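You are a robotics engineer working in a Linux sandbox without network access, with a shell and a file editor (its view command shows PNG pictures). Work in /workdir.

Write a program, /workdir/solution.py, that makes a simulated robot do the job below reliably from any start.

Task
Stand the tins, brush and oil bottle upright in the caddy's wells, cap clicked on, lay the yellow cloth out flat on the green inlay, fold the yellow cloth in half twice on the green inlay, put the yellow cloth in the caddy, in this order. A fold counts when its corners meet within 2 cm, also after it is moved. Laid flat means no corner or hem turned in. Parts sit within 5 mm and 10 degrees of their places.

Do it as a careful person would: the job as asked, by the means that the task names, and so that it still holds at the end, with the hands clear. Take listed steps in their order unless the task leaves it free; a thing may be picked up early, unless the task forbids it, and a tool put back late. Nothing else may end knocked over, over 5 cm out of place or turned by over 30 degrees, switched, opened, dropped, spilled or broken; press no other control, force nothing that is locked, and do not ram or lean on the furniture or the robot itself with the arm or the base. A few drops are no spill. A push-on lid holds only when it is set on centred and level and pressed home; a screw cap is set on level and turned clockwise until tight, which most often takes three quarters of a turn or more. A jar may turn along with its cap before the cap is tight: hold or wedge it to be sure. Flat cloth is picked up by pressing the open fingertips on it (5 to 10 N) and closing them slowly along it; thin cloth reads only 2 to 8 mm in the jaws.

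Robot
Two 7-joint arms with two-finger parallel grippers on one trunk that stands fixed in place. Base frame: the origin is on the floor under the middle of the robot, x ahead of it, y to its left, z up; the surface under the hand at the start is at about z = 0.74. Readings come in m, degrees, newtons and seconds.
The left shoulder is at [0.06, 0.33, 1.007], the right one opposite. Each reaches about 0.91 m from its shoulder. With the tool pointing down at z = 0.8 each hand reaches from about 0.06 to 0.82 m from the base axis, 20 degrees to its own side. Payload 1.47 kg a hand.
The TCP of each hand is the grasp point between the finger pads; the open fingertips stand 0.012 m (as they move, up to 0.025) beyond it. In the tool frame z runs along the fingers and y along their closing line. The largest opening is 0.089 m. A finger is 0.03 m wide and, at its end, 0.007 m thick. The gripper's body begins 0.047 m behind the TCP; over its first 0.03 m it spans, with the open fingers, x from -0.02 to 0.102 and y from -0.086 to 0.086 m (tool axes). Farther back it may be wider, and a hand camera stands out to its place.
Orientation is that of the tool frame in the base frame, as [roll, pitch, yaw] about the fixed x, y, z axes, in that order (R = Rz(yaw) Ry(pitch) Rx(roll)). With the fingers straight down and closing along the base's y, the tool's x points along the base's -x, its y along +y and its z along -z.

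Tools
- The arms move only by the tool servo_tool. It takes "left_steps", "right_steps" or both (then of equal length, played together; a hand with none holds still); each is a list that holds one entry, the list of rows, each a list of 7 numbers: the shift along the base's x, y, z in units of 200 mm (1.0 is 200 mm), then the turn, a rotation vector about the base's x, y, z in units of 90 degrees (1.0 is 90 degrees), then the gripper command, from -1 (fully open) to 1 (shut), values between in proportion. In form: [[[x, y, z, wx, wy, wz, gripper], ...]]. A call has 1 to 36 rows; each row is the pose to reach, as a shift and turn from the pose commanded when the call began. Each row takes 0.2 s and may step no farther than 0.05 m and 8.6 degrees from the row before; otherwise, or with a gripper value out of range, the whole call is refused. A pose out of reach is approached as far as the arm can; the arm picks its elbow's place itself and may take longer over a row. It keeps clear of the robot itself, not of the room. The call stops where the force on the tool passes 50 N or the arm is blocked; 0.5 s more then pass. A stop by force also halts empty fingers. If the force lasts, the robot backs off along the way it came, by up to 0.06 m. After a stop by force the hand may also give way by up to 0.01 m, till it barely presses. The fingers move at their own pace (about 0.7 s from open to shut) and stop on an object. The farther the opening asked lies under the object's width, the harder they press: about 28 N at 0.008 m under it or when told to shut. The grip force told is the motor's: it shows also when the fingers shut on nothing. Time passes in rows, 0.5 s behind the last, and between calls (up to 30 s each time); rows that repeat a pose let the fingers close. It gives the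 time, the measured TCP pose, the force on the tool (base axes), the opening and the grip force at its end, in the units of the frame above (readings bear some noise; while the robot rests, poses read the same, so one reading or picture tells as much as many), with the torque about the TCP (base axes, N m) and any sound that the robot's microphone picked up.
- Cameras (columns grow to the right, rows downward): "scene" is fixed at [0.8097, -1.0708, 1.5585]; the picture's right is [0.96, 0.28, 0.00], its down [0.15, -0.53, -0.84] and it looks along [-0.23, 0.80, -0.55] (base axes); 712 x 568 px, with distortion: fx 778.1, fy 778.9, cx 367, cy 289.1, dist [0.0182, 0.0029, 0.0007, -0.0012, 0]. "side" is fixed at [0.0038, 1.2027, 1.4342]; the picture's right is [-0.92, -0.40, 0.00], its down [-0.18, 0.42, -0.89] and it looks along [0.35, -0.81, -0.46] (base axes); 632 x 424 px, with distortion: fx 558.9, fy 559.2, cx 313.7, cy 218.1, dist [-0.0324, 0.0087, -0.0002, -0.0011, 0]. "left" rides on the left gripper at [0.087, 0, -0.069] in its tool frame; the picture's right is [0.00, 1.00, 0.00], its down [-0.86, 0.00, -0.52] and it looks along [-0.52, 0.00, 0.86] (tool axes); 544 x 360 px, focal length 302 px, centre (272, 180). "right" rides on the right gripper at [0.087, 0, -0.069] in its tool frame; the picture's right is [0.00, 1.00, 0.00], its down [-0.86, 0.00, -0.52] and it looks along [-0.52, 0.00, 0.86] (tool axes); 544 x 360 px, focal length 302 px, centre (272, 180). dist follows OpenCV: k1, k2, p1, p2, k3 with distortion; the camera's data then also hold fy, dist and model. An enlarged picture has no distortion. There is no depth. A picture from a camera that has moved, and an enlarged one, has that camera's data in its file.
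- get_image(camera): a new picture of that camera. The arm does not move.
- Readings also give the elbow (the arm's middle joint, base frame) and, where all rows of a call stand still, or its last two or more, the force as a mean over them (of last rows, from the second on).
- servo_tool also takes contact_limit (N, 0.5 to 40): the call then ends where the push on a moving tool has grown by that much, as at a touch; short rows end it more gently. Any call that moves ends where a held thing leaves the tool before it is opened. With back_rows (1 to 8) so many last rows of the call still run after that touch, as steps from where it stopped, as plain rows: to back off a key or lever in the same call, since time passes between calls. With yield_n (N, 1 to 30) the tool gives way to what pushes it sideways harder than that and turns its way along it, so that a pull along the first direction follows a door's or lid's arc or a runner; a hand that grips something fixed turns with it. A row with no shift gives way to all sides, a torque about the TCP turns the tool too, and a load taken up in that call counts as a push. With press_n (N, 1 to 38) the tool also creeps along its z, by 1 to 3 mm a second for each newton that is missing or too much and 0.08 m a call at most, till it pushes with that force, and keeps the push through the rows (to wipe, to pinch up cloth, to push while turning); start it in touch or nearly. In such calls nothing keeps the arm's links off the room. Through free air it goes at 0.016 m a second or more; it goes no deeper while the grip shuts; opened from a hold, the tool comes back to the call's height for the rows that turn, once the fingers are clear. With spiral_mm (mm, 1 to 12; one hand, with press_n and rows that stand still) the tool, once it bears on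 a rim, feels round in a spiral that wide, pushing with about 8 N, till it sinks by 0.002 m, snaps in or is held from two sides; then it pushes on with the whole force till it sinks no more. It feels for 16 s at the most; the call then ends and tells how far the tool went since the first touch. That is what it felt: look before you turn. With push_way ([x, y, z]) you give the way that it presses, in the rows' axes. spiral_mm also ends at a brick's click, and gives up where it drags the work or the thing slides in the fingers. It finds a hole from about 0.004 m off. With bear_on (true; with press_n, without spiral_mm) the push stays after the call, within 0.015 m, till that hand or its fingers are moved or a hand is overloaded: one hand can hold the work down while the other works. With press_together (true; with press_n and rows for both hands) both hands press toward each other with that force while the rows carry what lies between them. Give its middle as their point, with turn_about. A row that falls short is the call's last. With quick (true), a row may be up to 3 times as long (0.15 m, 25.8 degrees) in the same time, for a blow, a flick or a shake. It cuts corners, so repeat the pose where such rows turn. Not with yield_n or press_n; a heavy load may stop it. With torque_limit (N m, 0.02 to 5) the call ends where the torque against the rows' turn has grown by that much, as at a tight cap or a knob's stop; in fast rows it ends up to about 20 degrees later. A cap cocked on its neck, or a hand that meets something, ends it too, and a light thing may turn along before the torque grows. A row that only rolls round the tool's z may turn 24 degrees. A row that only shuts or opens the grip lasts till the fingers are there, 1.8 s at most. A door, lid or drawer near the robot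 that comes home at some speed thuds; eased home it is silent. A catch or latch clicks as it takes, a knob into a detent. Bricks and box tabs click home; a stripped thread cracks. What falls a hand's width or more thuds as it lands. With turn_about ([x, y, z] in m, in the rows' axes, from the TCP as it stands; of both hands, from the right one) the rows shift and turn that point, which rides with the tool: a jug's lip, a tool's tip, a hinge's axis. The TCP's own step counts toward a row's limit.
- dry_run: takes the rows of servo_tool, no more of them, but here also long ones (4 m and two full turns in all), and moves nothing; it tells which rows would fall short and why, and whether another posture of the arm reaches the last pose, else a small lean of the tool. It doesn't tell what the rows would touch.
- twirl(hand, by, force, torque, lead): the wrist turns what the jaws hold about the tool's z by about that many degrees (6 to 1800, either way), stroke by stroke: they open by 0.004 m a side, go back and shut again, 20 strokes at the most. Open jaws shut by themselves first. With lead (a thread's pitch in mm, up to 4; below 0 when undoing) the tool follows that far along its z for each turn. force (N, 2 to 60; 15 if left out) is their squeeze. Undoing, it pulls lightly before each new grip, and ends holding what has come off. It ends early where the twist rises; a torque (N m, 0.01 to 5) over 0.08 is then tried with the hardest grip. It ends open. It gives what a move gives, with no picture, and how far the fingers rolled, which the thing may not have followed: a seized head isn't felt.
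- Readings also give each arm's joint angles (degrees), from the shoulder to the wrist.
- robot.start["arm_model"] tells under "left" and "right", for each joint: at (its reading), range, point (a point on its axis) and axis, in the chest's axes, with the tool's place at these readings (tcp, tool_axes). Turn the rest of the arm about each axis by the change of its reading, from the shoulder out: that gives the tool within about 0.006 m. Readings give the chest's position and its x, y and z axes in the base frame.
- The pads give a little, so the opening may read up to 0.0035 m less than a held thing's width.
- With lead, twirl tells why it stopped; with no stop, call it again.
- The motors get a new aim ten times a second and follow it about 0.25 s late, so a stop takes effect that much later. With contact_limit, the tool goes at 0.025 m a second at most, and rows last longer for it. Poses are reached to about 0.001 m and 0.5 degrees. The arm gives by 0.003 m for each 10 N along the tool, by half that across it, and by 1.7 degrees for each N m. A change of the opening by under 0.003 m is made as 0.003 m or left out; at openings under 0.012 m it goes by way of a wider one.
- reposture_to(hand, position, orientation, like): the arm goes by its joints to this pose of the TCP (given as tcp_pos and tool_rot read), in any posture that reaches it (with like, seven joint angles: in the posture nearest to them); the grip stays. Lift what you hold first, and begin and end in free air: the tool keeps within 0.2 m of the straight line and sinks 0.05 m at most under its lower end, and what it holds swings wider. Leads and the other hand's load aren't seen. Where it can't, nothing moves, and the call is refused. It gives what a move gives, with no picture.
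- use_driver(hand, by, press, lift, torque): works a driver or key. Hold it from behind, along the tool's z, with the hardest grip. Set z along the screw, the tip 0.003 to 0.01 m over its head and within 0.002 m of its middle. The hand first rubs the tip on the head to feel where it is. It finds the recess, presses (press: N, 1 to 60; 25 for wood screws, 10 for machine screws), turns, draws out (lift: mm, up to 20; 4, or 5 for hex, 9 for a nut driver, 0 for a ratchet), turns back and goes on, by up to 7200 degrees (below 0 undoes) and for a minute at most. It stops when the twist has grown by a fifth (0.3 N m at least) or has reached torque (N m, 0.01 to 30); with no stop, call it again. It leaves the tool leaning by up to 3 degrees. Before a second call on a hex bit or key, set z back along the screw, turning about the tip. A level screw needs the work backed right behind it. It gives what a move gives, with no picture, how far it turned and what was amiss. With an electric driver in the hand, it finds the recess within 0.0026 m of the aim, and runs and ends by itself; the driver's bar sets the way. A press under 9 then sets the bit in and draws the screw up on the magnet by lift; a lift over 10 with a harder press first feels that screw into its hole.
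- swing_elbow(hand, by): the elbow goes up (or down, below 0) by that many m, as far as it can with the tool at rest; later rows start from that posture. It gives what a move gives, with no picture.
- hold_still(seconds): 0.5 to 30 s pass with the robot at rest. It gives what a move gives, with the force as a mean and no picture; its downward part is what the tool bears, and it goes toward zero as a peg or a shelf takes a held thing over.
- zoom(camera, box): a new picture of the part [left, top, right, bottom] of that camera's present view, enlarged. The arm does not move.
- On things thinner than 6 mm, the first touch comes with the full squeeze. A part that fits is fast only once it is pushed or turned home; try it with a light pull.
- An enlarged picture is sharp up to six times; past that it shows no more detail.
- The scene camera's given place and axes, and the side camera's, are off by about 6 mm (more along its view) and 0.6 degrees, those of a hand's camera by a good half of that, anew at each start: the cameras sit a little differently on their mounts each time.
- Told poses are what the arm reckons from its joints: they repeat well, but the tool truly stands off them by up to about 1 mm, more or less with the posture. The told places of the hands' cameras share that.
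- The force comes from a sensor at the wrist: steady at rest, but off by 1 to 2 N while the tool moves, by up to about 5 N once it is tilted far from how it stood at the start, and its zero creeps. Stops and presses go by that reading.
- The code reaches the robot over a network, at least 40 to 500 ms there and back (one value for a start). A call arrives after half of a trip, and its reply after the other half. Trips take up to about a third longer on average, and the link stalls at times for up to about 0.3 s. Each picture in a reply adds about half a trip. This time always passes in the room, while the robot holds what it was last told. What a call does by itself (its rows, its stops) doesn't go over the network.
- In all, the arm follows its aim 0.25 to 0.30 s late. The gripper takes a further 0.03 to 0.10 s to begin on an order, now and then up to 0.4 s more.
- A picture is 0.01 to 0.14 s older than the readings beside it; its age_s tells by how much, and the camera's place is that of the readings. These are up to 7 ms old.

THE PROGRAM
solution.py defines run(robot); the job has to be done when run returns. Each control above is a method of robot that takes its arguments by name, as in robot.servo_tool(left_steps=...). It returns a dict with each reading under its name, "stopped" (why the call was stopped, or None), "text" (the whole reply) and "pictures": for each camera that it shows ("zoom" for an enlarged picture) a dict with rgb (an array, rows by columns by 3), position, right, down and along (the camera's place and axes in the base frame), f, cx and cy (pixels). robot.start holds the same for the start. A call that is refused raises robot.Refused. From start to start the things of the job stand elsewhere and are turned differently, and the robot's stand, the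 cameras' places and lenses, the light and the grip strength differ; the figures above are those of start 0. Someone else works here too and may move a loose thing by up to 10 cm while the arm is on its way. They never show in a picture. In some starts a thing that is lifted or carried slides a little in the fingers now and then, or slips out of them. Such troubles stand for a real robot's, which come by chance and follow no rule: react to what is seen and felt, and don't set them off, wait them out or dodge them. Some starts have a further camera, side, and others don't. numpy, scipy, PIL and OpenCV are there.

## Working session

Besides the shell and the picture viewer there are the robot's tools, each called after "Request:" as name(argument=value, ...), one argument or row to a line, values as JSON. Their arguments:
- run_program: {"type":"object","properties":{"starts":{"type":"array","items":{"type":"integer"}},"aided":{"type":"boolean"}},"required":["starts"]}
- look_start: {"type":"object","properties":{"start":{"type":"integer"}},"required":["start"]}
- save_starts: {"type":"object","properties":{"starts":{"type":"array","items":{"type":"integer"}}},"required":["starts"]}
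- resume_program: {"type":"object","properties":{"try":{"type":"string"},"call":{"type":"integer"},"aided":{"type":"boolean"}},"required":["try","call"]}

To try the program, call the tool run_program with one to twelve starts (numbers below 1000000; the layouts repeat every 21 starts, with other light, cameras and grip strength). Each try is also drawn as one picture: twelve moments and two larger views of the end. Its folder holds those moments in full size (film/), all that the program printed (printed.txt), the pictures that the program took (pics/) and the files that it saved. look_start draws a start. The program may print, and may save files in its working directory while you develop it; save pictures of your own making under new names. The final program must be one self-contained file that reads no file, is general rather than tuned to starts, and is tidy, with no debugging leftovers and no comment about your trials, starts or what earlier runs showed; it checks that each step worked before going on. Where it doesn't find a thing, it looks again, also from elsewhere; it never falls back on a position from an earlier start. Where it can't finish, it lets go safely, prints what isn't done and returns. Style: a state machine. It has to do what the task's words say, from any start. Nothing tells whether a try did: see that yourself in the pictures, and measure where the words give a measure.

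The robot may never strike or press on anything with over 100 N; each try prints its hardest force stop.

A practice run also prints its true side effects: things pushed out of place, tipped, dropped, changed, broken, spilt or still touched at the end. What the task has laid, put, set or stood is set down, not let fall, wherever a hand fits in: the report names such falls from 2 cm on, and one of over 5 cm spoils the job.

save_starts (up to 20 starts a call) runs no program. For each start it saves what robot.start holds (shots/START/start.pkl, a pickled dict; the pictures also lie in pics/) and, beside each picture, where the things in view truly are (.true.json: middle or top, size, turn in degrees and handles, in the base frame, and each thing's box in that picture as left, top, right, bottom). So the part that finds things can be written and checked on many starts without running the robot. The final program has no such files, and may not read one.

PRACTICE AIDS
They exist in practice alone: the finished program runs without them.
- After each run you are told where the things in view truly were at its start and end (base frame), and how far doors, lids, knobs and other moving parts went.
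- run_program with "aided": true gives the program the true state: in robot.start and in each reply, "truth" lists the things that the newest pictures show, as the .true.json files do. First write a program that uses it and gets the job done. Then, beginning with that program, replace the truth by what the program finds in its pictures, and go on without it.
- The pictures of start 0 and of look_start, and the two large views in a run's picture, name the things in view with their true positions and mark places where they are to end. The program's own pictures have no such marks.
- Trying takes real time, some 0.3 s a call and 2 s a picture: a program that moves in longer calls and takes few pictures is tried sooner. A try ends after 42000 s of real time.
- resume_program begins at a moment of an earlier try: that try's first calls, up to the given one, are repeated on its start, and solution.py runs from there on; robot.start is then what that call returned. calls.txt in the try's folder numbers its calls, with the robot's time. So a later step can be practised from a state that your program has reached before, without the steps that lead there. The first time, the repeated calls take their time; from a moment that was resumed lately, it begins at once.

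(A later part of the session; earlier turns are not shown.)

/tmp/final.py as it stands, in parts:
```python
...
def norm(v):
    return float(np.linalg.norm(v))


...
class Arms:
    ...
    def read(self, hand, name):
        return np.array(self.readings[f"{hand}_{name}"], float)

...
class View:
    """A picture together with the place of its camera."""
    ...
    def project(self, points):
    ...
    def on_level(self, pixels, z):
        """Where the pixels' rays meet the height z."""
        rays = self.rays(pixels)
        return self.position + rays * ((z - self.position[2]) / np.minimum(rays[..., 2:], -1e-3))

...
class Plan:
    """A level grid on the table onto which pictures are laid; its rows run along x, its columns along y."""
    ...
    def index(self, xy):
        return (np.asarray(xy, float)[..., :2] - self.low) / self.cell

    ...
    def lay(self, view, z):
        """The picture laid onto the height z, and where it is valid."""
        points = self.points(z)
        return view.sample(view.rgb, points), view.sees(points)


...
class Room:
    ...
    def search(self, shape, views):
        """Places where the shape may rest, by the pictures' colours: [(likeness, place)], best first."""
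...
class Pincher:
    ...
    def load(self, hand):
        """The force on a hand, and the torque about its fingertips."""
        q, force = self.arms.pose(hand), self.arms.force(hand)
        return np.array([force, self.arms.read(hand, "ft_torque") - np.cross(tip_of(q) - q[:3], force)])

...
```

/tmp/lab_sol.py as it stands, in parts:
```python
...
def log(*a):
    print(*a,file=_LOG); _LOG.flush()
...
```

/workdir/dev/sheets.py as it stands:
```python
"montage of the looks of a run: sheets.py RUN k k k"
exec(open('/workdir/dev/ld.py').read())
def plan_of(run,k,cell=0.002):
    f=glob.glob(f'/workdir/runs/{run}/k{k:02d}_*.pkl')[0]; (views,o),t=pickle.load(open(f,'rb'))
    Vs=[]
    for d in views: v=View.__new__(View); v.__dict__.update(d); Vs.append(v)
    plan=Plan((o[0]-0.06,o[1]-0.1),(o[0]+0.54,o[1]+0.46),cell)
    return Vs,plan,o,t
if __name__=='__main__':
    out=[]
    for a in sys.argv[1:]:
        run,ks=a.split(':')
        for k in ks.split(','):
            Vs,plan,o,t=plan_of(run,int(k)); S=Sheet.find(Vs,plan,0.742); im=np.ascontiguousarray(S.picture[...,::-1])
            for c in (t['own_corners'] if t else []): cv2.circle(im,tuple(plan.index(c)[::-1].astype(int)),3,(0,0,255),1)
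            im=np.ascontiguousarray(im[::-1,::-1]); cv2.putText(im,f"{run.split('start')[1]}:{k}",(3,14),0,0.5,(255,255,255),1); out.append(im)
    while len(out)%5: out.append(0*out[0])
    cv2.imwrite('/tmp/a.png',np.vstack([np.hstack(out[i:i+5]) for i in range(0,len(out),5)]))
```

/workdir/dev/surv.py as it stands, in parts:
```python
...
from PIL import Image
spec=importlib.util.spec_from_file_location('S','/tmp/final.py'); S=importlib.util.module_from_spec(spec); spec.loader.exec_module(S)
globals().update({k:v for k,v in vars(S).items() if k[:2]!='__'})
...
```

```bash
cd /workdir && cat dev/debug.py; for s in 83 84 85 89 81; do echo == $s; grep -E "SHEET|TRAYFIT|LEDGE|SCOOP|SIDES|NIP|FOLD|===== (fold|stow)" runs/120_start$s/log.txt | awk '/fold_cloth /{p=1} p' | cut -c1-330 | head -30; done
```

```text
# ---- development only
import time as _time, pickle as _pickle
_LOG=open('log.txt','w')
def log(*a):
    print(*a,file=_LOG); _LOG.flush()
_call0=Arms.call
_N=[0]; _T0=_time.time(); TRUTH={}
def _call(self,name,**k):
    t=_time.time()
    try: r=_call0(self,name,**k)
    except Trouble as e:
        log('REFUSED',e); raise
    _N[0]+=1
    s=f'#{_N[0]} {name} t={r.get("time_s")} real{_time.time()-t:.0f}'
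    if name=='servo_tool':
        s+=' '+str({a:b for a,b in k.items() if 'steps' not in a} or '')
        for h in HANDS:
            if h+'_steps' in k:
                s+=f' n{len(k[h+"_steps"][0])} {h[0].upper()}{np.round(self.pose(h)[:3],4).tolist()}{np.round(self.pose(h)[3:6]).astype(int).tolist()} F{r[h+"_wrist_force"]} w{r[h+"_width"]} g{r[h+"_finger_force"]}'
        extra=[l for l in r['text'].split('\n') if not l.startswith(('time_s','left_','right_','chest','left joints','right joints'))]
        if extra: s+=' | '+' '.join(extra)[:200]
    elif name=='dry_run': s+=' '+r['text'][:400]
    else: s+=' '+str(k)
    if r.get('truth'):
        for x in r['truth']:
            TRUTH[x['name']+('T' if 'top' in x else '')]=x
    log(s)
    return r
Arms.call=_call
for _x in []: pass
def truth0(robot):
    for x in robot.start.get('truth',[]): TRUTH[x['name']+('T' if 'top' in x else '')]=x
def logcloth(tag=''):
    if 'yellow cloth' not in TRUTH: return None
    t=TRUTH['yellow cloth']; c=np.array(t['own_corners'])
    log('   CLOTH',tag,t['own_corners'],t['lies_open'],t['top_z'],'sides',np.round(np.linalg.norm(c-np.roll(c,-1,0),axis=1),3))
    return c

NAMES={POLISH:'polish tin',WAX:'wax tin',BOTTLE:'oil bottle',CAP:'black bottle cap',BRUSH:'dusting brush'}
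def logtruth(shape,place):
    t=TRUTH.get(NAMES[shape])
    if t: log('      vs truth',np.round((place[0]-t['centre'])*1000,1),'truth',t['centre'],t['yaw'],t['tilt'])
_K=[0]
def keep(tag,*things):
    _pickle.dump((things,TRUTH.get('yellow cloth')),open(f'k{_K[0]:02d}_{tag}.pkl','wb')); log('   kept',_K[0],tag); _K[0]+=1
def bare(v):
    return {k:x for k,x in v.__dict__.items() if k not in ('tones','colours','clear')}
def logsheet(F,S,views,tag='look'):
    keep(tag,[bare(v) for v in views],(F.inlay.near,F.inlay.right-0.33*(tag=='tray')))
    if S is None: return
    o=np.array([F.inlay.near,F.inlay.right]); t=TRUTH.get('yellow cloth'); s=''
    if t:
        c=np.array(t['own_corners']); d=np.linalg.norm(c[:,None]-c[None],axis=2)
        s=f" | open {t['lies_open']} c {((c-[*o,0.741])*1000).round().astype(int).tolist()} pairs {[round(1000*d[i,j]) for i,j in ((0,3),(1,2),(0,1),(2,3),(0,2),(1,3))]}"
    log(f"   SHEET k{_K[0]-1} area {S.area/LONG/SHORT:.3f} L {[round(1000*S.length(a)) for a in (0.1,0.9)]} W {[round(1000*S.width(a)) for a in (0.1,0.9)]} short {[round(v*1000) for v in S.shortfalls()] if S.nearly_open else ''} over {(F.inlay.overhang(S.border)*1000).round().astype(int).tolist()}"+s)
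def logcloth2(F,tag):
    if 'yellow cloth' not in TRUTH: return
    F.arms.call('get_image',camera='scene'); o=np.array([F.inlay.near,F.inlay.right,0.741])
    log('   ',tag,((np.array(TRUTH['yellow cloth']['own_corners'])-o)*1000).round().astype(int).tolist(),'tips',[((tip_of(F.arms.pose(h))-o)*1000).round().astype(int).tolist() for h in HANDS])
== 83
===== fold_cloth None 523
   FOLD line 89.6 [0.5307 0.0677] 0.2556
   NIP 5.5 [0.0025, 0.0025]
   SHEET k10 area 0.497 L [203, 205] W [297, 295] short  over [-25, -46, -71] | open 0.52 c [[30, 47, 0], [24, 346, 0], [26, 351, 14], [34, 57, 17]] pairs [20, 15, 299, 294, 304, 290]
===== fold_cloth_again None 546
   SIDES {1: np.float64(301.0), -1: np.float64(298.7)}
   FOLD line 181.2 [0.4256 0.0659] 0.1385
   NIP 4.5 [0.0047, 0.004]
   SHEET k13 area 0.257 L [152, 154] W [206, 203] short  over [-10, -109, -100] | open 0.27 c [[9, 314, 2], [13, 319, 3], [21, 325, 0], [18, 302, 19]] pairs [23, 10, 6, 30, 16, 24]
   SHEET k14 area 0.257 L [152, 154] W [206, 203] short  over [-11, -109, -100] | open 0.27 c [[10, 314, 2], [14, 319, 2], [21, 325, 0], [17, 303, 17]] pairs [20, 9, 6, 28, 16, 22]
===== stow_cloth None 591
   SCOOP 0.0
   SHEET k15 area 0.257 L [151, 154] W [206, 204] short  over [-11, -109, -100] | open 0.27 c [[10, 314, 2], [14, 319, 2], [21, 325, 0], [17, 303, 17]] pairs [20, 9, 6, 28, 16, 22]
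== 84
===== fold_cloth None 384
   FOLD line 88.8 [0.6449 0.0705] 0.2575
   NIP 5.5 [0.0024, 0.0024]
   SHEET k7 area 0.503 L [204, 208] W [295, 298] short  over [-25, -48, -73] | open 0.5 c [[28, 48, 0], [29, 346, 6], [25, 345, 6], [41, 54, 17]] pairs [22, 4, 298, 292, 297, 292]
===== fold_cloth_again None 409
   SIDES {1: np.float64(294.2), -1: np.float64(297.2)}
   FOLD line 180.7 [0.5272 0.0687] 0.1497
   NIP 4.5 [0.0048, 0.0064]
   SHEET k10 area 0.259 L [150, 151] W [207, 209] short  over [-11, -114, -96] | open 0.26 c [[13, 318, 7], [14, 319, 1], [18, 321, 0], [25, 310, 25]] pairs [23, 5, 6, 28, 9, 28]
   SHEET k11 area 0.258 L [149, 151] W [207, 210] short  over [-12, -114, -96] | open 0.26 c [[12, 318, 4], [14, 319, 0], [18, 321, 0], [30, 304, 16]] pairs [26, 4, 5, 26, 8, 27]
===== stow_cloth None 457
   SCOOP 0.004
   SHEET k12 area 0.259 L [206, 206] W [152, 152] short  over [-128, 195, -455] | open 0.26 c [[333, -33, 11], [332, -35, 6], [336, -39, 5], [317, -51, 22]] pairs [26, 6, 5, 28, 9, 27]
   LEDGE 0.3 38.0
   TRAYFIT 1.7
== 85
===== fold_cloth None 366
   FOLD line 91.5 [0.6556 0.162 ] 0.2579
   NIP 5.5 [0.0023, 0.0023]
   SHEET k8 area 0.511 L [206, 209] W [302, 296] short  over [-20, -42, -75] | open 0.49 c [[29, 48, 3], [26, 340, 3], [25, 347, 2], [31, 48, 2]] pairs [2, 7, 292, 299, 299, 292]
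===== fold_cloth_again None 390
   SIDES {1: np.float64(302.6), -1: np.float64(307.3)}
   FOLD line 1.6 [0.5202 0.1667] 0.1514
   NIP 4.5 [0.0027, 0.0027]
   NIP 4.5 [0.0076, 0.0076]
   NIP 4.5 [0.0106, 0.0068]
   SHEET k11 area 0.278 L [162, 155] W [224, 208] short  over [-4, -122, -78] | open 0.28 c [[31, 125, 5], [23, 138, 8], [9, 142, 9], [17, 131, 0]] pairs [16, 15, 16, 16, 28, 12]
   SHEET k12 area 0.280 L [164, 155] W [223, 210] short  over [-4, -121, -77] | open 0.28 c [[31, 124, 5], [22, 136, 8], [8, 142, 7], [17, 130, 0]] pairs [16, 15, 15, 17, 29, 11]
===== stow_cloth None 463
   SCOOP 0.0015
   SHEET k13 area 0.278 L [164, 154] W [227, 206] short  over [-3, -121, -76] | open 0.27 c [[29, 124, 6], [22, 140, 8], [6, 143, 7], [15, 130, 0]] pairs [16, 16, 18, 17, 30, 15]
===== stow_cloth None 487
   SCOOP 0.0019
   SHEET k14 area 0.278 L [165, 153] W [227, 204] short  over [-4, -122, -75] | open 0.28 c [[31, 125, 6], [25, 141, 8], [7, 143, 7], [17, 131, 0]] pairs [16, 18, 17, 17, 30, 15]
   NIP 4 [0.0023]
   SHEET k15 area 0.288 L [370, 330] W [114, 103] short  over [-21, -83, -101] | open 0.29 c [[227, 151, 3], [322, 297, 15], [27, 191, 0], [148, 161, 0]] pairs [80, 314, 175, 125, 204, 221]
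   NIP 6 [0.0034, 0.0042]
   SHEET k16 area 0.751 L [233, 219] W [417, 401] short  over [-59, -5, 0] | open 0.74 c [[73, 420, 0], [259, 360, 18], [245, 41, 14], [80, 13, 0]] pairs [407, 319, 196, 168, 416, 391]
   NIP 6 [0.0019, 0.0019]
   SHEET k17 area 0.865 L [267, 263] W [415, 382] short [146, 149, -110, -93, 9, 18, -4, -4] over [-94, -2, -5] | open 0.86 c [[382, 396, 16], [112, 391, 22], [125, 1, 3], [367, 44, 15]] pairs [352, 391, 270, 246, 471, 431]
== 89
===== fold_cloth None 399
   FOLD line 88.9 [0.6974 0.0225] 0.2564
   NIP 5.5 [0.0024, 0.0024]
   SHEET k9 area 0.503 L [208, 203] W [304, 295] short  over [-24, -50, -61] | open 0.52 c [[40, 356, 0], [26, 60, 1], [31, 53, 3], [30, 346, 0]] pairs [14, 9, 296, 293, 303, 286]
===== fold_cloth_again None 425
   SIDES {1: np.float64(304.1), -1: np.float64(303.7)}
   FOLD line -1.3 [0.572  0.0246] 0.1489
   NIP 4.5 [0.0046, 0.0024]
   NIP 4.5 [0.0049, 0.0115]
   NIP 4.5 [0.0032, 0.0035]
   SHEET k12 area 0.253 L [153, 147] W [207, 204] short  over [-8, -138, -66] | open 0.26 c [[16, 152, 4], [27, 141, 1], [13, 149, 0], [13, 149, 1]] pairs [5, 16, 16, 1, 6, 16]
   SHEET k13 area 0.253 L [153, 146] W [207, 204] short  over [-8, -138, -66] | open 0.26 c [[15, 152, 4], [27, 142, 1], [13, 149, 0], [12, 150, 1]] pairs [5, 16, 16, 2, 5, 17]
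===== stow_cloth None 501
   SCOOP 0.0032
   SHEET k14 area 0.253 L [152, 147] W [208, 202] short  over [-4, -139, -67] | open 0.26 c [[12, 149, 4], [24, 139, 1], [10, 146, 0], [9, 147, 1]] pairs [5, 16, 16, 2, 5, 17]
===== stow_cloth None 526
   SCOOP 0.0
   SHEET k15 area 0.251 L [153, 145] W [208, 202] short  over [0, -137, -70] | open 0.26 c [[11, 146, 5], [19, 138, 1], [5, 145, 0], [4, 145, 1]] pairs [8, 16, 12, 1, 8, 17]
===== stow_cloth None 551
   SCOOP 0.0035
   SHEET k16 area 0.254 L [202, 205] W [158, 147] short  over [-133, 204, -457] | open 0.26 c [[135, -68, 7], [134, -62, 6], [139, -48, 5], [140, -47, 6]] pairs [22, 15, 6, 2, 20, 16]
   LEDGE 1.88 21.5
   TRAYFIT 12.7
   SHEET k17 area 0.257 L [204, 206] W [158, 147] short  over [-132, 186, -444] | open 0.26 c [[135, -49, 7], [135, -43, 6], [141, -29, 5], [142, -28, 6]] pairs [22, 15, 6, 2, 21, 17]
   LEDGE 3.38 21.0
   TRAYFIT 12.8
   SHEET k18 area 0.255 L [205, 209] W [150, 150] short  over [-127, 178, -434] | open 0.26 c [[136, -29, 15], [139, -23, 9], [145, -17, 5], [146, -17, 7]] pairs [18, 9, 9, 2, 18, 9]
   LEDGE 9.19 8.5
   TRAYFIT 1.0
== 81
===== fold_cloth None 339
   FOLD line 91.1 [0.6503 0.0136] 0.2595
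   NIP 5.5 [0.0023, 0.0023]
   SHEET k7 area 0.528 L [212, 207] W [316, 300] short  over [-13, -41, -62] | open 0.53 c [[26, 359, 3], [12, 60, 0], [44, 46, 9], [25, 336, 15]] pairs [26, 36, 299, 291, 314, 277]
===== fold_cloth_again None 363
   SIDES {1: np.float64(303.4), -1: np.float64(300.5)}
   FOLD line -0.8 [0.5166 0.0191] 0.1435
   NIP 4.5 [0.0032, 0.0029]
   NIP 4.5 [0.0032, 0.0029]
   NIP 4.5 [0.0032, 0.0029]
   NIP 6.5 [0.0104, 0.0099]
   NIP 8.0 [0.0035, 0.0107]
   SHEET k10 area 0.283 L [174, 157] W [222, 200] short  over [2, -134, -63] | open 0.29 c [[-4, 153, 0], [32, 137, 8], [24, 164, 0], [30, 148, 13]] pairs [37, 29, 40, 21, 30, 12]
   NIP 4 [0.0023]
   SHEET k11 area 0.327 L [383, 317] W [118, 120] short  over [-48, -53, -89] | open 0.33 c [[49, 187, 0], [180, 169, 0], [206, 147, 1], [311, 290, 5]] pairs [282, 34, 132, 177, 162, 178]
   NIP 6 [0.0029, 0.002]
   SHEET k12 area 0.772 L [309, 228] W [359, 369] short [113, 174, -63, -68, 3, -3, 10, 16] over [-51, -33, 12] | open 0.76 c [[336, 37, 10], [51, 89, 8], [130, 390, 0], [289, 350, 28]] pairs [317, 311, 290, 166, 409, 354]
   NIP 6 [0.002, 0.0029]
   SHEET k13 area 0.969 L [406, 403] W [299, 290] short [7, 8, 1, 5, 24, 1, 4, 2] over [-58, -36, -78] | open 0.96 c [[466, 54, 2], [466, 335, 0], [59, 331, 1], [95, 64, 27]] pairs [372, 407, 281, 271, 492, 460]
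```

```bash
cd /workdir && for s in 83 84; do echo == $s; grep -E "SHEET" runs/120_start$s/log.txt | cut -c1-330 | tail -9 | head -6; done; cat dev/show.py; ls dev | tr '\n' ' '
```

```text
== 83
   SHEET k5 area 0.732 L [291, 288] W [308, 305] short  over [-41, -47, -52] | open 0.75 c [[47, 271, 3], [336, 261, 2], [330, 51, 8], [40, 61, 0]] pairs [210, 210, 289, 290, 358, 357]
   SHEET k6 area 0.961 L [398, 409] W [291, 290] short [13, 4, 6, 7, -2, -3, -1, -3] over [-34, -34, -83] | open 0.98 c [[37, 35, 0], [36, 330, 8], [449, 340, 0], [425, 48, 0]] pairs [388, 413, 295, 293, 513, 481]
   SHEET k7 area 0.926 L [387, 403] W [284, 287] short [23, 11, 12, 11, -3, 0, -1, -1] over [-30, -33, -85] | open 0.95 c [[43, 33, 0], [29, 323, 7], [437, 338, 0], [429, 45, 0]] pairs [386, 408, 290, 293, 498, 487]
   SHEET k8 area 0.980 L [406, 412] W [291, 291] short [5, 1, 6, 6, -3, -3, -4, -2] over [-15, -47, -69] | open 0.99 c [[424, 50, 11], [426, 346, 10], [17, 355, 9], [19, 61, 13]] pairs [405, 409, 296, 294, 509, 497]
   SHEET k9 area 0.984 L [407, 412] W [290, 293] short [5, 0, 6, 5, -3, -2, -4, -3] over [-17, -45, -67] | open 0.99 c [[424, 49, 11], [429, 346, 10], [20, 357, 9], [20, 61, 14]] pairs [404, 409, 297, 296, 508, 499]
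   SHEET k10 area 0.497 L [203, 205] W [297, 295] short  over [-25, -46, -71] | open 0.52 c [[30, 47, 0], [24, 346, 0], [26, 351, 14], [34, 57, 17]] pairs [20, 15, 299, 294, 304, 290]
== 84
   SHEET k2 area 0.572 L [414, 414] W [252, 252] short  over [-42, -53, -116] | open 0.57 c [[132, 214, 3], [39, 182, 0], [430, 54, 11], [470, 294, 0]] pairs [347, 412, 98, 244, 338, 445]
   SHEET k3 area 0.869 L [247, 296] W [408, 366] short [159, 122, -100, -79, 8, 14, -1, -4] over [-19, -18, 3] | open 0.87 c [[34, 427, 0], [320, 392, 12], [311, 48, 27], [43, 16, 0]] pairs [411, 344, 288, 271, 470, 467]
   SHEET k4 area 0.975 L [404, 414] W [297, 289] short [6, -1, 2, 6, -1, 0, 3, 3] over [-18, -57, -69] | open 0.97 c [[21, 60, 0], [17, 350, 10], [428, 340, 18], [411, 70, 0]] pairs [390, 411, 290, 271, 494, 483]
   SHEET k5 area 0.963 L [405, 411] W [292, 289] short [7, 2, 6, 8, -1, -1, 2, -1] over [-19, -60, -68] | open 0.97 c [[19, 66, 0], [18, 351, 10], [426, 341, 19], [413, 67, 0]] pairs [394, 408, 285, 275, 492, 487]
   SHEET k6 area 0.982 L [410, 413] W [297, 290] short [2, 0, 2, 5, 4, 8, 6, -1] over [-31, -47, -73] | open 0.97 c [[427, 49, 16], [441, 335, 9], [33, 349, 0], [40, 59, 15]] pairs [387, 408, 286, 290, 495, 487]
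   SHEET k7 area 0.503 L [204, 208] W [295, 298] short  over [-25, -48, -73] | open 0.5 c [[28, 48, 0], [29, 346, 6], [25, 345, 6], [41, 54, 17]] pairs [22, 4, 298, 292, 297, 292]
import sys,glob,re,numpy as np
from PIL import Image
ds=sorted(glob.glob('/workdir/runs/*'),key=lambda d:int(d.split('/')[-1].split('_')[0]))[-int(sys.argv[1]):]; rows=[]
for d in ds:
    print('==',d.split('/')[-1])
    for l in open(d+'/log.txt'):
        if re.search('JOB|RES|SLACK|REFUSED|TROUBLE',l): print('  ',l.strip()[:190])
    t=[np.array(Image.open(f).convert('RGB')) for f in sorted(glob.glob(d+'/s[0-9]*.png'))]
    if t: rows.append(np.hstack(t))
if rows:
    W=max(r.shape[1] for r in rows); im=Image.fromarray(np.vstack([np.pad(r,((0,0),(0,W-r.shape[1]),(0,0))) for r in rows]))
    if im.width>2000: im=im.resize((2000,im.height*2000//im.width))
    im.save('/tmp/m.png')
a.png b.png base0.py cal.py cal2.py cal3.py cloth1.py corr10.pkl corr14.pkl corr17.pkl corr2.pkl corr6.pkl crn.py cz.py deadend.py debug.py e1.py e10.py e2.py e3.py e4.py e5.py e6.py e7.py e8.py e9.py env.py f2.py final.sh final_110.py final_38000.py fitcaddy.py flow.py full.py job.sh jobs.txt kv.py l1.py l2.py l3.py l4.py l5.py l6.py l7.py l8.py lab0.py lab1.py lab18.py lab2.py ld.py lf.py lg.py lh.py li.py lq.py ls.py m1.py m10.py m11.py m12.py m13.py m14.py m15.py m16.py m17.py m2.py m20.py m21.py m22.py m23.py m24.py m25.py m26.py m27.py m28.py m29.py m3.py m30.py m31.py m32.py m33.py m4.py m5.py m6.py m7.py m8.py m9.py ma.py mb.py mc.py md.py mk.sh mont.py old_folder.py old_folder2.py pl1.py res.sh rigid.py rounds.py sheet.py sheets.py shots.py show.py src_109 src_ctx14 src_ctx15 src_ctx16 src_ctx17 src_ctx18 src_ctx19 src_ctx20 src_ctx4 st.py surv.py t1.py t10.py t11.py t12.py t13.py t14.py t15.py t2.py t3.py t4.py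 t5.py t6.py t7.py t8.out t8.py t9.py tops.py truth.py variant.txt 
```

```bash
cd /workdir && ls runs | sed 's/_start.*//' | uniq -c | tail -30 | tr '\n' ';'; echo; ls runs/*/k*_tray.pkl | wc -l; ls runs/*/k*_look.pkl | wc -l; cat dev/crn.py; du -sh runs; df -h /workdir | tail -1
```

```text
      1 091;      1 092;      1 093;      1 094;      1 095;      1 096;      1 097;      1 098;      1 099;      1 100;      1 101;      1 102;      1 103;     12 104;     12 105;      4 106;     12 107;     12 108;     12 109;      1 110;      1 111;      1 112;      1 113;      1 114;      1 115;      1 116;      1 117;      1 118;      1 119;     12 120;
84
2074
"corner crops: crn.py RUN:k,k"
exec(open('/workdir/dev/sheets.py').read().split("if __name__")[0])
rows=[]
for a in sys.argv[1:]:
    run,ks=a.split(':')
    for k in ks.split(','):
        Vs,plan,o,t=plan_of(run,int(k)); row=[]
        C=sorted(t['own_corners'],key=lambda c:(225+45-azimuth(np.array(c)-np.mean(t['own_corners'],0)))%360)
        for c in C:
            P=Plan(np.array(c[:2])-0.035,np.array(c[:2])+0.035,0.0004)
            V=next((v for v in Vs if v.shows(np.array([c]),4)[0]),Vs[0]); im=np.ascontiguousarray(P.lay(V,0.742)[0][...,::-1])
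            cv2.circle(im,tuple(P.index(V.on_level(V.project(np.array(c)),0.742))[::-1].astype(int)),3,(0,0,255),1)
            im=np.ascontiguousarray(im[::-1,::-1]); cv2.putText(im,f"{run.split('start')[1]}:{k} z{(c[2]-0.741)*1000:.0f}",(3,14),0,0.45,(255,255,255),1); row.append(im[:174,:174])
        rows.append(np.hstack(row))
if len(rows)%2: rows.append(0*rows[0])
cv2.imwrite('/tmp/a.png',np.vstack([np.hstack(rows[i:i+2]) for i in range(0,len(rows),2)]))
9.0G	runs
/dev/vda        252G   11G   71G  14% /
```

```bash
cd /workdir && cat dev/sheets.py | head -30; cat > dev/fs.py <<'E'
"dataset of twice folded states with truth"
import sys,glob,pickle,re,os
import importlib.util
spec=importlib.util.spec_from_file_location('S','/tmp/final.py'); S=importlib.util.module_from_spec(spec); spec.loader.exec_module(S)
globals().update({k:v for k,v in vars(S).items() if k[:2]!='__'})
def unbare(d):
    v=View.__new__(View); v.__dict__.update(d); return v
def items(first=100):
    for d in sorted(glob.glob('/workdir/runs/*'),key=lambda d:int(d.split('/')[-1].split('_')[0])):
        if int(d.split('/')[-1].split('_')[0])<first: continue
        for f in sorted(glob.glob(d+'/k*_tray.pkl')+glob.glob(d+'/k*_look.pkl')):
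            if not os.path.exists(d+'/log.txt'): continue
            k=int(os.path.basename(f)[1:].split('_')[0]); m=re.search(r'SHEET k%d area ([\d.]+).*pairs (\[.*\])'%k,open(d+'/log.txt').read())
            if m and '\n' not in m.group(0) and max(eval(m.group(2)))<60 and float(m.group(1))<0.3: yield f
def get(f):
    (vs,o),t=pickle.load(open(f,'rb')); vs=[unbare(v) for v in vs]; c=np.array(t['own_corners'])
    level=0.749 if 'tray' in f else 0.743
    return vs,c,level
if __name__=='__main__':
    tiles=[]
    for f in items(int(sys.argv[1])):
        if sys.argv[2] not in f: continue
        vs,c,level=get(f); e=np.linalg.norm(c[:,None]-c[None],axis=2).max()*1000
        m=c[:,:2].mean(0); P=Plan(m-0.04,m+0.04,0.0004); im=np.ascontiguousarray(P.lay(vs[0],level)[0][...,::-1])
        for p in c: cv2.circle(im,tuple(P.index(vs[0].on_level(vs[0].project(p),level))[::-1].astype(int)),2,(0,0,255),1)
        im=np.ascontiguousarray(im[::-1,::-1]); n=f.split('/')
        cv2.putText(im,f"{n[-2].replace('start','')}:{n[-1][1:3]} e{e:.0f} z{(c[:,2].max()-level+0.003)*1000:.0f}",(3,14),0,0.45,(255,255,255),1); tiles.append((e,im))
    tiles=[t for _,t in sorted(tiles,key=lambda t:-t[0])][:int(sys.argv[3])]; print(len(tiles))
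    while len(tiles)%8: tiles.append(0*tiles[0])
    cv2.imwrite('/tmp/a.png',np.vstack([np.hstack(tiles[i:i+8]) for i in range(0,len(tiles),8)]))
E
python3 dev/fs.py 60 tray 56
```

```text
"montage of the looks of a run: sheets.py RUN k k k"
exec(open('/workdir/dev/ld.py').read())
def plan_of(run,k,cell=0.002):
    f=glob.glob(f'/workdir/runs/{run}/k{k:02d}_*.pkl')[0]; (views,o),t=pickle.load(open(f,'rb'))
    Vs=[]
    for d in views: v=View.__new__(View); v.__dict__.update(d); Vs.append(v)
    plan=Plan((o[0]-0.06,o[1]-0.1),(o[0]+0.54,o[1]+0.46),cell)
    return Vs,plan,o,t
if __name__=='__main__':
    out=[]
    for a in sys.argv[1:]:
        run,ks=a.split(':')
        for k in ks.split(','):
            Vs,plan,o,t=plan_of(run,int(k)); S=Sheet.find(Vs,plan,0.742); im=np.ascontiguousarray(S.picture[...,::-1])
            for c in (t['own_corners'] if t else []): cv2.circle(im,tuple(plan.index(c)[::-1].astype(int)),3,(0,0,255),1)
            im=np.ascontiguousarray(im[::-1,::-1]); cv2.putText(im,f"{run.split('start')[1]}:{k}",(3,14),0,0.5,(255,255,255),1); out.append(im)
    while len(out)%5: out.append(0*out[0])
    cv2.imwrite('/tmp/a.png',np.vstack([np.hstack(out[i:i+5]) for i in range(0,len(out),5)]))
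56
```

View /tmp/a.png

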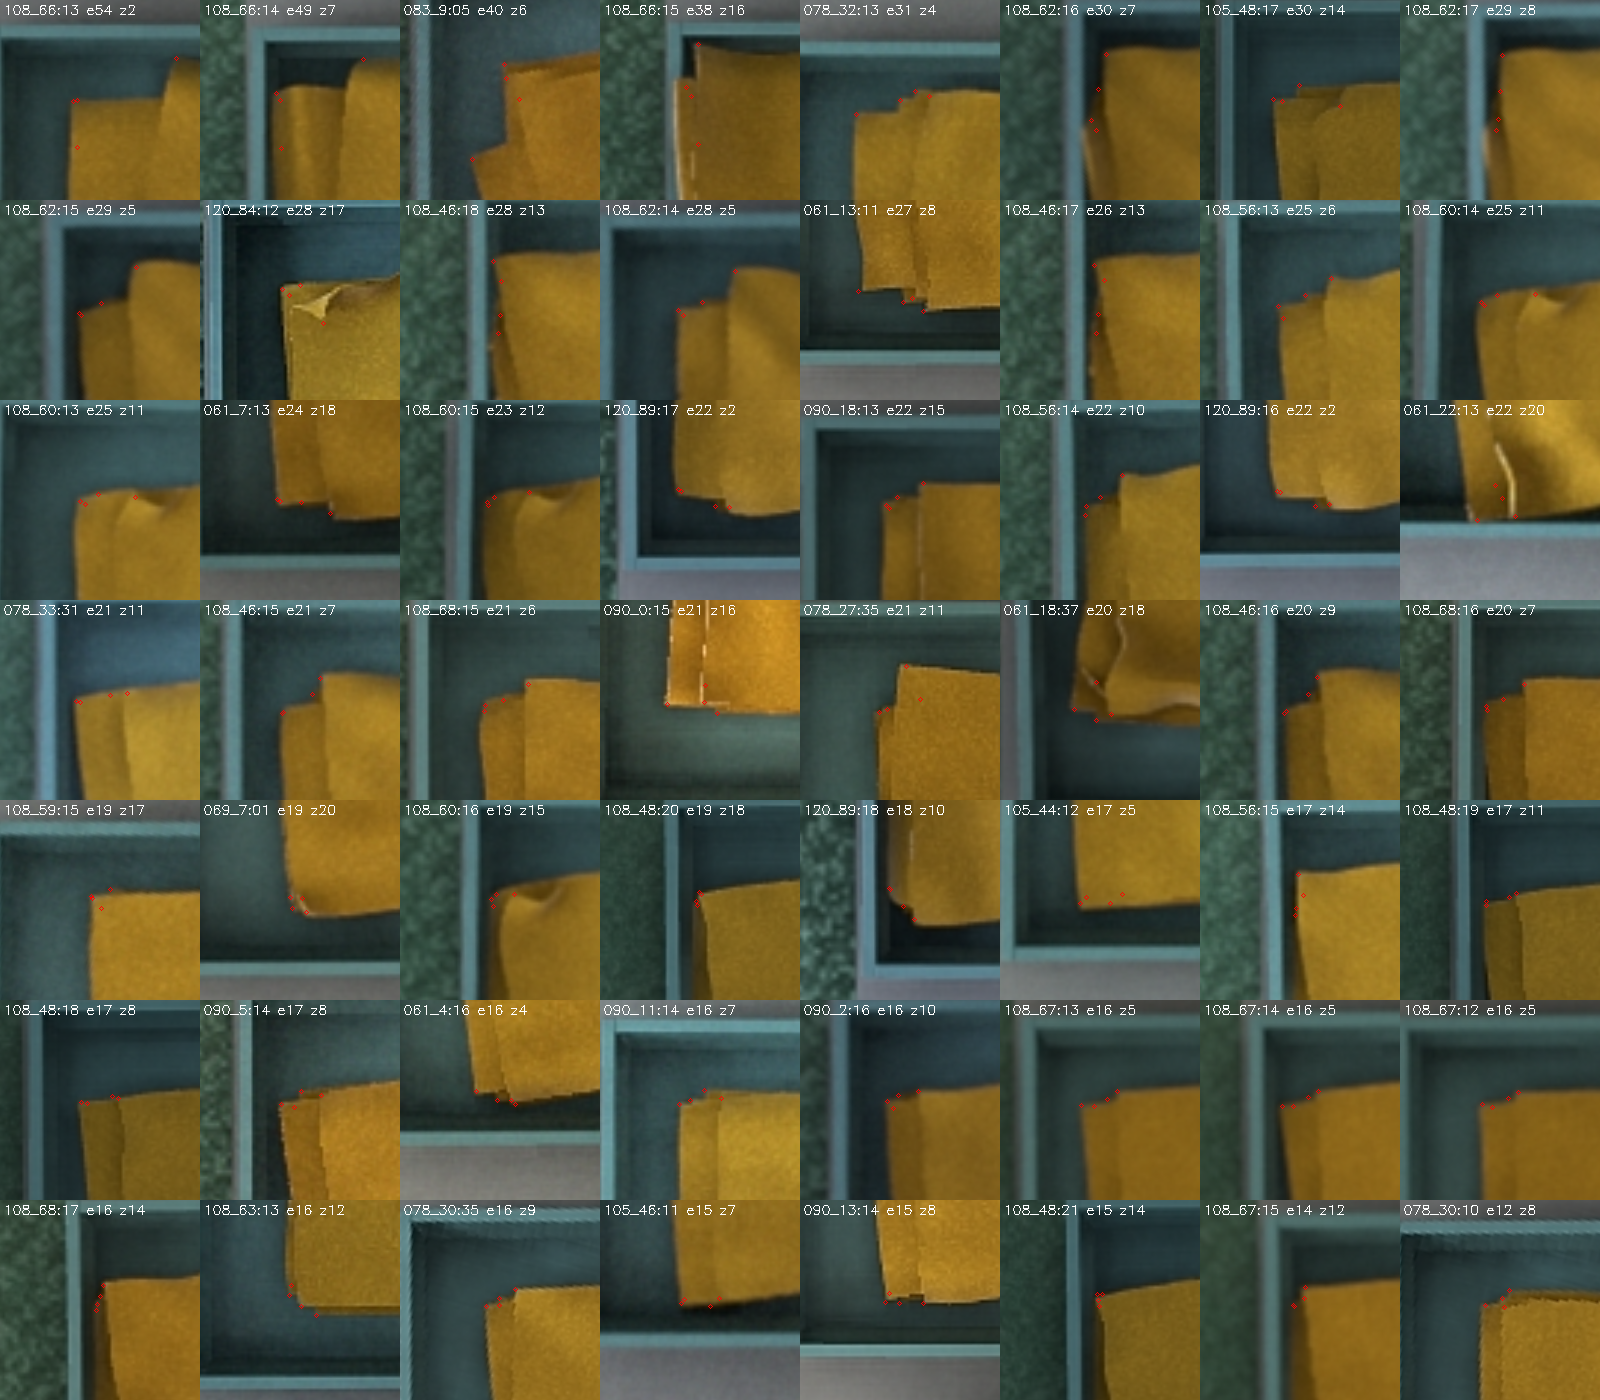

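```bash
cd /workdir && cat > dev/hz.py <<'E'
import re,glob,sys,numpy as np
for d in sorted(glob.glob('/workdir/runs/*'),key=lambda d:(int(d.split('/')[-1].split('_')[0]),d)):
    n=int(d.split('/')[-1].split('_')[0])
    if n<int(sys.argv[1]): continue
    try: L=open(d+'/log.txt').read().split('\n')
    except: continue
    last=None; rec=None; state=None
    for l in L:
        if l.startswith('====='):
            state=l.split()[1]
            if state=='fold_cloth' and last is not None: rec={'flat':last}
            if state in('spread_cloth',): rec=None
        m=re.search(r'SHEET k(\d+).*\| open \S+ c (\[\[.*\]\]) pairs',l)
        if m:
            c=np.array(eval(m.group(2))); last=c
            if rec is not None:
                if 'one' not in rec: rec['one']=c
                elif rec.get('top') and 'two' not in rec:
                    f=rec['flat']; near=np.argsort(f[:,0])[:2]; near=near[np.argsort(-f[near,1])]; far=np.argsort(f[:,0])[2:]; far=far[np.argsort(-f[far,1])]
                    top=near[0 if rec['top']>0 else 1]; e=np.linalg.norm(c[:,None]-c[None],axis=2).max(); eh=np.linalg.norm((c[:,None]-c[None])[...,:2],axis=2).max()
                    rec['two']=c
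                    print(d.split('/')[-1],'near L,R',f[near,2],'far',f[far,2],'after1',rec['one'][near,2],rec['one'][far,2],'top',rec['top'],'ztop0',f[top,2],'ztop2',c[top,2],'zs',c[:,2],'e',round(e),'eh',round(eh))
        m=re.search(r'FOLD line (\S+)',l)
        if m and state=='fold_cloth_again' and rec is not None: rec['top']=1 if abs(float(m.group(1)))<90 else -1
E
python3 dev/hz.py 78
```

```text
078_start24 near L,R [0 0] far [13 14] after1 [0 1] [0 0] top 1 ztop0 0 ztop2 4 zs [0 4 0 4] e 18 eh 18
078_start25 near L,R [0 0] far [ 3 14] after1 [2 0] [5 0] top 1 ztop0 0 ztop2 3 zs [3 5 5 3] e 39 eh 39
078_start27 near L,R [0 0] far [1 0] after1 [0 5] [0 0] top -1 ztop0 0 ztop2 10 zs [10  2  1  5] e 25 eh 23
078_start27 near L,R [0 1] far [14 16] after1 [1 8] [0 0] top -1 ztop0 1 ztop2 13 zs [13  4  2  4] e 22 eh 22
078_start28 near L,R [0 0] far [15  0] after1 [1 5] [0 3] top 1 ztop0 0 ztop2 2 zs [0 0 2 2] e 26 eh 26
078_start29 near L,R [0 0] far [11 14] after1 [1 0] [0 0] top 1 ztop0 0 ztop2 1 zs [2 1 0 1] e 25 eh 25
078_start30 near L,R [1 0] far [ 0 11] after1 [9 2] [8 0] top -1 ztop0 0 ztop2 4 zs [0 4 0 1] e 16 eh 16
078_start30 near L,R [1 4] far [ 8 14] after1 [3 6] [3 0] top -1 ztop0 4 ztop2 9 zs [0 9 1 0] e 12 eh 9
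078_start32 near L,R [0 0] far [13  9] after1 [0 1] [0 0] top -1 ztop0 0 ztop2 2 zs [2 2 0 2] e 29 eh 29
078_start32 near L,R [18  3] far [0 0] after1 [18 21] [0 7] top 1 ztop0 18 ztop2 15 zs [ 2 15  4 -2] e 104 eh 104
078_start33 near L,R [ 0 10] far [0 0] after1 [ 0 19] [ 0 10] top 1 ztop0 0 ztop2 3 zs [5 0 0 3] e 21 eh 21
078_start33 near L,R [13  2] far [14  0] after1 [11  3] [0 2] top -1 ztop0 2 ztop2 10 zs [ 0 10  6  4] e 14 eh 10
078_start35 near L,R [0 0] far [ 0 15] after1 [11  2] [9 0] top -1 ztop0 0 ztop2 3 zs [0 3 1 0] e 29 eh 29
078_start35 near L,R [0 7] far [ 0 15] after1 [ 3 10] [6 0] top 1 ztop0 0 ztop2 7 zs [ 0  7  5 12] e 49 eh 49
090_start0 near L,R [7 3] far [ 6 14] after1 [13  5] [1 3] top 1 ztop0 7 ztop2 13 zs [ 0 13  0  0] e 30 eh 30
090_start1 near L,R [2 0] far [13 13] after1 [2 0] [0 0] top -1 ztop0 0 ztop2 0 zs [1 0 2 0] e 278 eh 278
090_start10 near L,R [0 0] far [11 10] after1 [0 0] [0 0] top -1 ztop0 0 ztop2 0 zs [0 0 0 0] e 269 eh 269
090_start11 near L,R [0 0] far [12 14] after1 [0 2] [0 0] top -1 ztop0 0 ztop2 7 zs [2 7 7 6] e 11 eh 10
090_start13 near L,R [0 0] far [13 10] after1 [2 1] [3 0] top 1 ztop0 0 ztop2 8 zs [7 5 0 8] e 12 eh 9
090_start18 near L,R [0 5] far [0 8] after1 [ 2 11] [0 0] top -1 ztop0 5 ztop2 16 zs [ 1  0  0 16] e 17 eh 11
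090_start2 near L,R [0 1] far [ 6 15] after1 [19  4] [11  0] top -1 ztop0 1 ztop2 10 zs [ 5  0  0 10] e 13 eh 8
090_start20 near L,R [3 0] far [2 5] after1 [ 5 13] [ 0 10] top 1 ztop0 3 ztop2 2 zs [13  2  0 10] e 280 eh 280
090_start5 near L,R [0 0] far [14  7] after1 [0 1] [0 0] top -1 ztop0 0 ztop2 6 zs [0 6 4 2] e 11 eh 10
090_start6 near L,R [0 0] far [11 10] after1 [2 0] [4 0] top 1 ztop0 0 ztop2 7 zs [7 4 0 7] e 12 eh 11
090_start9 near L,R [0 0] far [ 9 12] after1 [3 0] [2 0] top -1 ztop0 0 ztop2 4 zs [1 4 1 0] e 14 eh 14
105_start44 near L,R [0 0] far [14 15] after1 [1 0] [0 0] top 1 ztop0 0 ztop2 4 zs [3 2 0 4] e 9 eh 9
105_start46 near L,R [0 0] far [11 14] after1 [2 1] [0 0] top 1 ztop0 0 ztop2 8 zs [8 6 5 8] e 13 eh 13
105_start48 near L,R [3 9] far [ 4 15] after1 [ 1 11] [0 0] top -1 ztop0 9 ztop2 14 zs [ 0 14  4  2] e 19 eh 14
105_start54 near L,R [2 0] far [12  2] after1 [3 0] [0 0] top 1 ztop0 2 ztop2 3 zs [ 0  3 18 -2] e 145 eh 145
105_start56 near L,R [0 0] far [13  3] after1 [1 2] [0 2] top 1 ztop0 0 ztop2 2 zs [  0   2  -5 -13] e 132 eh 132
108_start46 near L,R [0 6] far [ 5 19] after1 [3 7] [5 0] top -1 ztop0 6 ztop2 6 zs [6 1 0 2] e 14 eh 14
108_start48 near L,R [1 2] far [16 13] after1 [3 4] [0 0] top -1 ztop0 2 ztop2 8 zs [0 8 2 0] e 12 eh 12
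108_start56 near L,R [0 7] far [13 16] after1 [1 7] [0 0] top -1 ztop0 7 ztop2 9 zs [2 3 9 2] e 14 eh 14
108_start58 near L,R [0 0] far [ 7 16] after1 [3 1] [5 0] top -1 ztop0 0 ztop2 2 zs [0 2 2 0] e 14 eh 14
108_start59 near L,R [ 4 10] far [3 4] after1 [16 17] [10  0] top -1 ztop0 10 ztop2 20 zs [ 5  0  0 20] e 23 eh 12
108_start60 near L,R [3 3] far [13 14] after1 [7 6] [3 0] top -1 ztop0 3 ztop2 13 zs [ 0 13  2  0] e 18 eh 14
108_start62 near L,R [13  0] far [14 16] after1 [13  0] [0 0] top -1 ztop0 0 ztop2 8 zs [8 0 2 4] e 13 eh 13
108_start63 near L,R [3 0] far [6 0] after1 [ 6 12] [0 4] top 1 ztop0 3 ztop2 10 zs [ 0 10  1  0] e 19 eh 19
108_start64 near L,R [17  0] far [ 9 18] after1 [21  0] [0 0] top -1 ztop0 0 ztop2 1 zs [1 0 0 1] e 13 eh 13
108_start66 near L,R [0 0] far [10 15] after1 [1 1] [0 0] top -1 ztop0 0 ztop2 0 zs [0 1 0 0] e 25 eh 25
108_start67 near L,R [0 0] far [13 14] after1 [1 0] [0 0] top -1 ztop0 0 ztop2 3 zs [0 3 2 1] e 8 eh 8
108_start68 near L,R [0 0] far [ 2 12] after1 [3 2] [0 0] top -1 ztop0 0 ztop2 3 zs [2 0 0 3] e 7 eh 7
120_start81 near L,R [8 9] far [14 15] after1 [15  9] [3 0] top 1 ztop0 8 ztop2 13 zs [ 0  8  0 13] e 40 eh 39
120_start83 near L,R [ 9 14] far [10 11] after1 [14 17] [0 0] top -1 ztop0 14 ztop2 19 zs [ 2  3  0 19] e 30 eh 23
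120_start84 near L,R [ 0 15] far [ 9 16] after1 [ 6 17] [6 0] top -1 ztop0 15 ztop2 25 zs [ 7  1  0 25] e 28 eh 14
120_start85 near L,R [0 0] far [15  9] after1 [3 3] [2 2] top 1 ztop0 0 ztop2 8 zs [5 8 9 0] e 28 eh 28
120_start87 near L,R [0 0] far [14  2] after1 [2 7] [0 5] top 1 ztop0 0 ztop2 4 zs [1 0 0 4] e 9 eh 9
120_start89 near L,R [0 0] far [14  8] after1 [0 1] [0 3] top 1 ztop0 0 ztop2 4 zs [4 1 0 1] e 16 eh 16
120_start90 near L,R [2 0] far [14 13] after1 [5 2] [0 0] top 1 ztop0 2 ztop2 8 zs [8 0 1 3] e 12 eh 11
120_start91 near L,R [0 0] far [13 15] after1 [2 1] [0 0] top 1 ztop0 0 ztop2 8 zs [1 8 6 5] e 10 eh 8
120_start92 near L,R [0 0] far [ 0 14] after1 [1 1] [0 0] top 1 ztop0 0 ztop2 9 zs [8 6 2 9] e 13 eh 11
```

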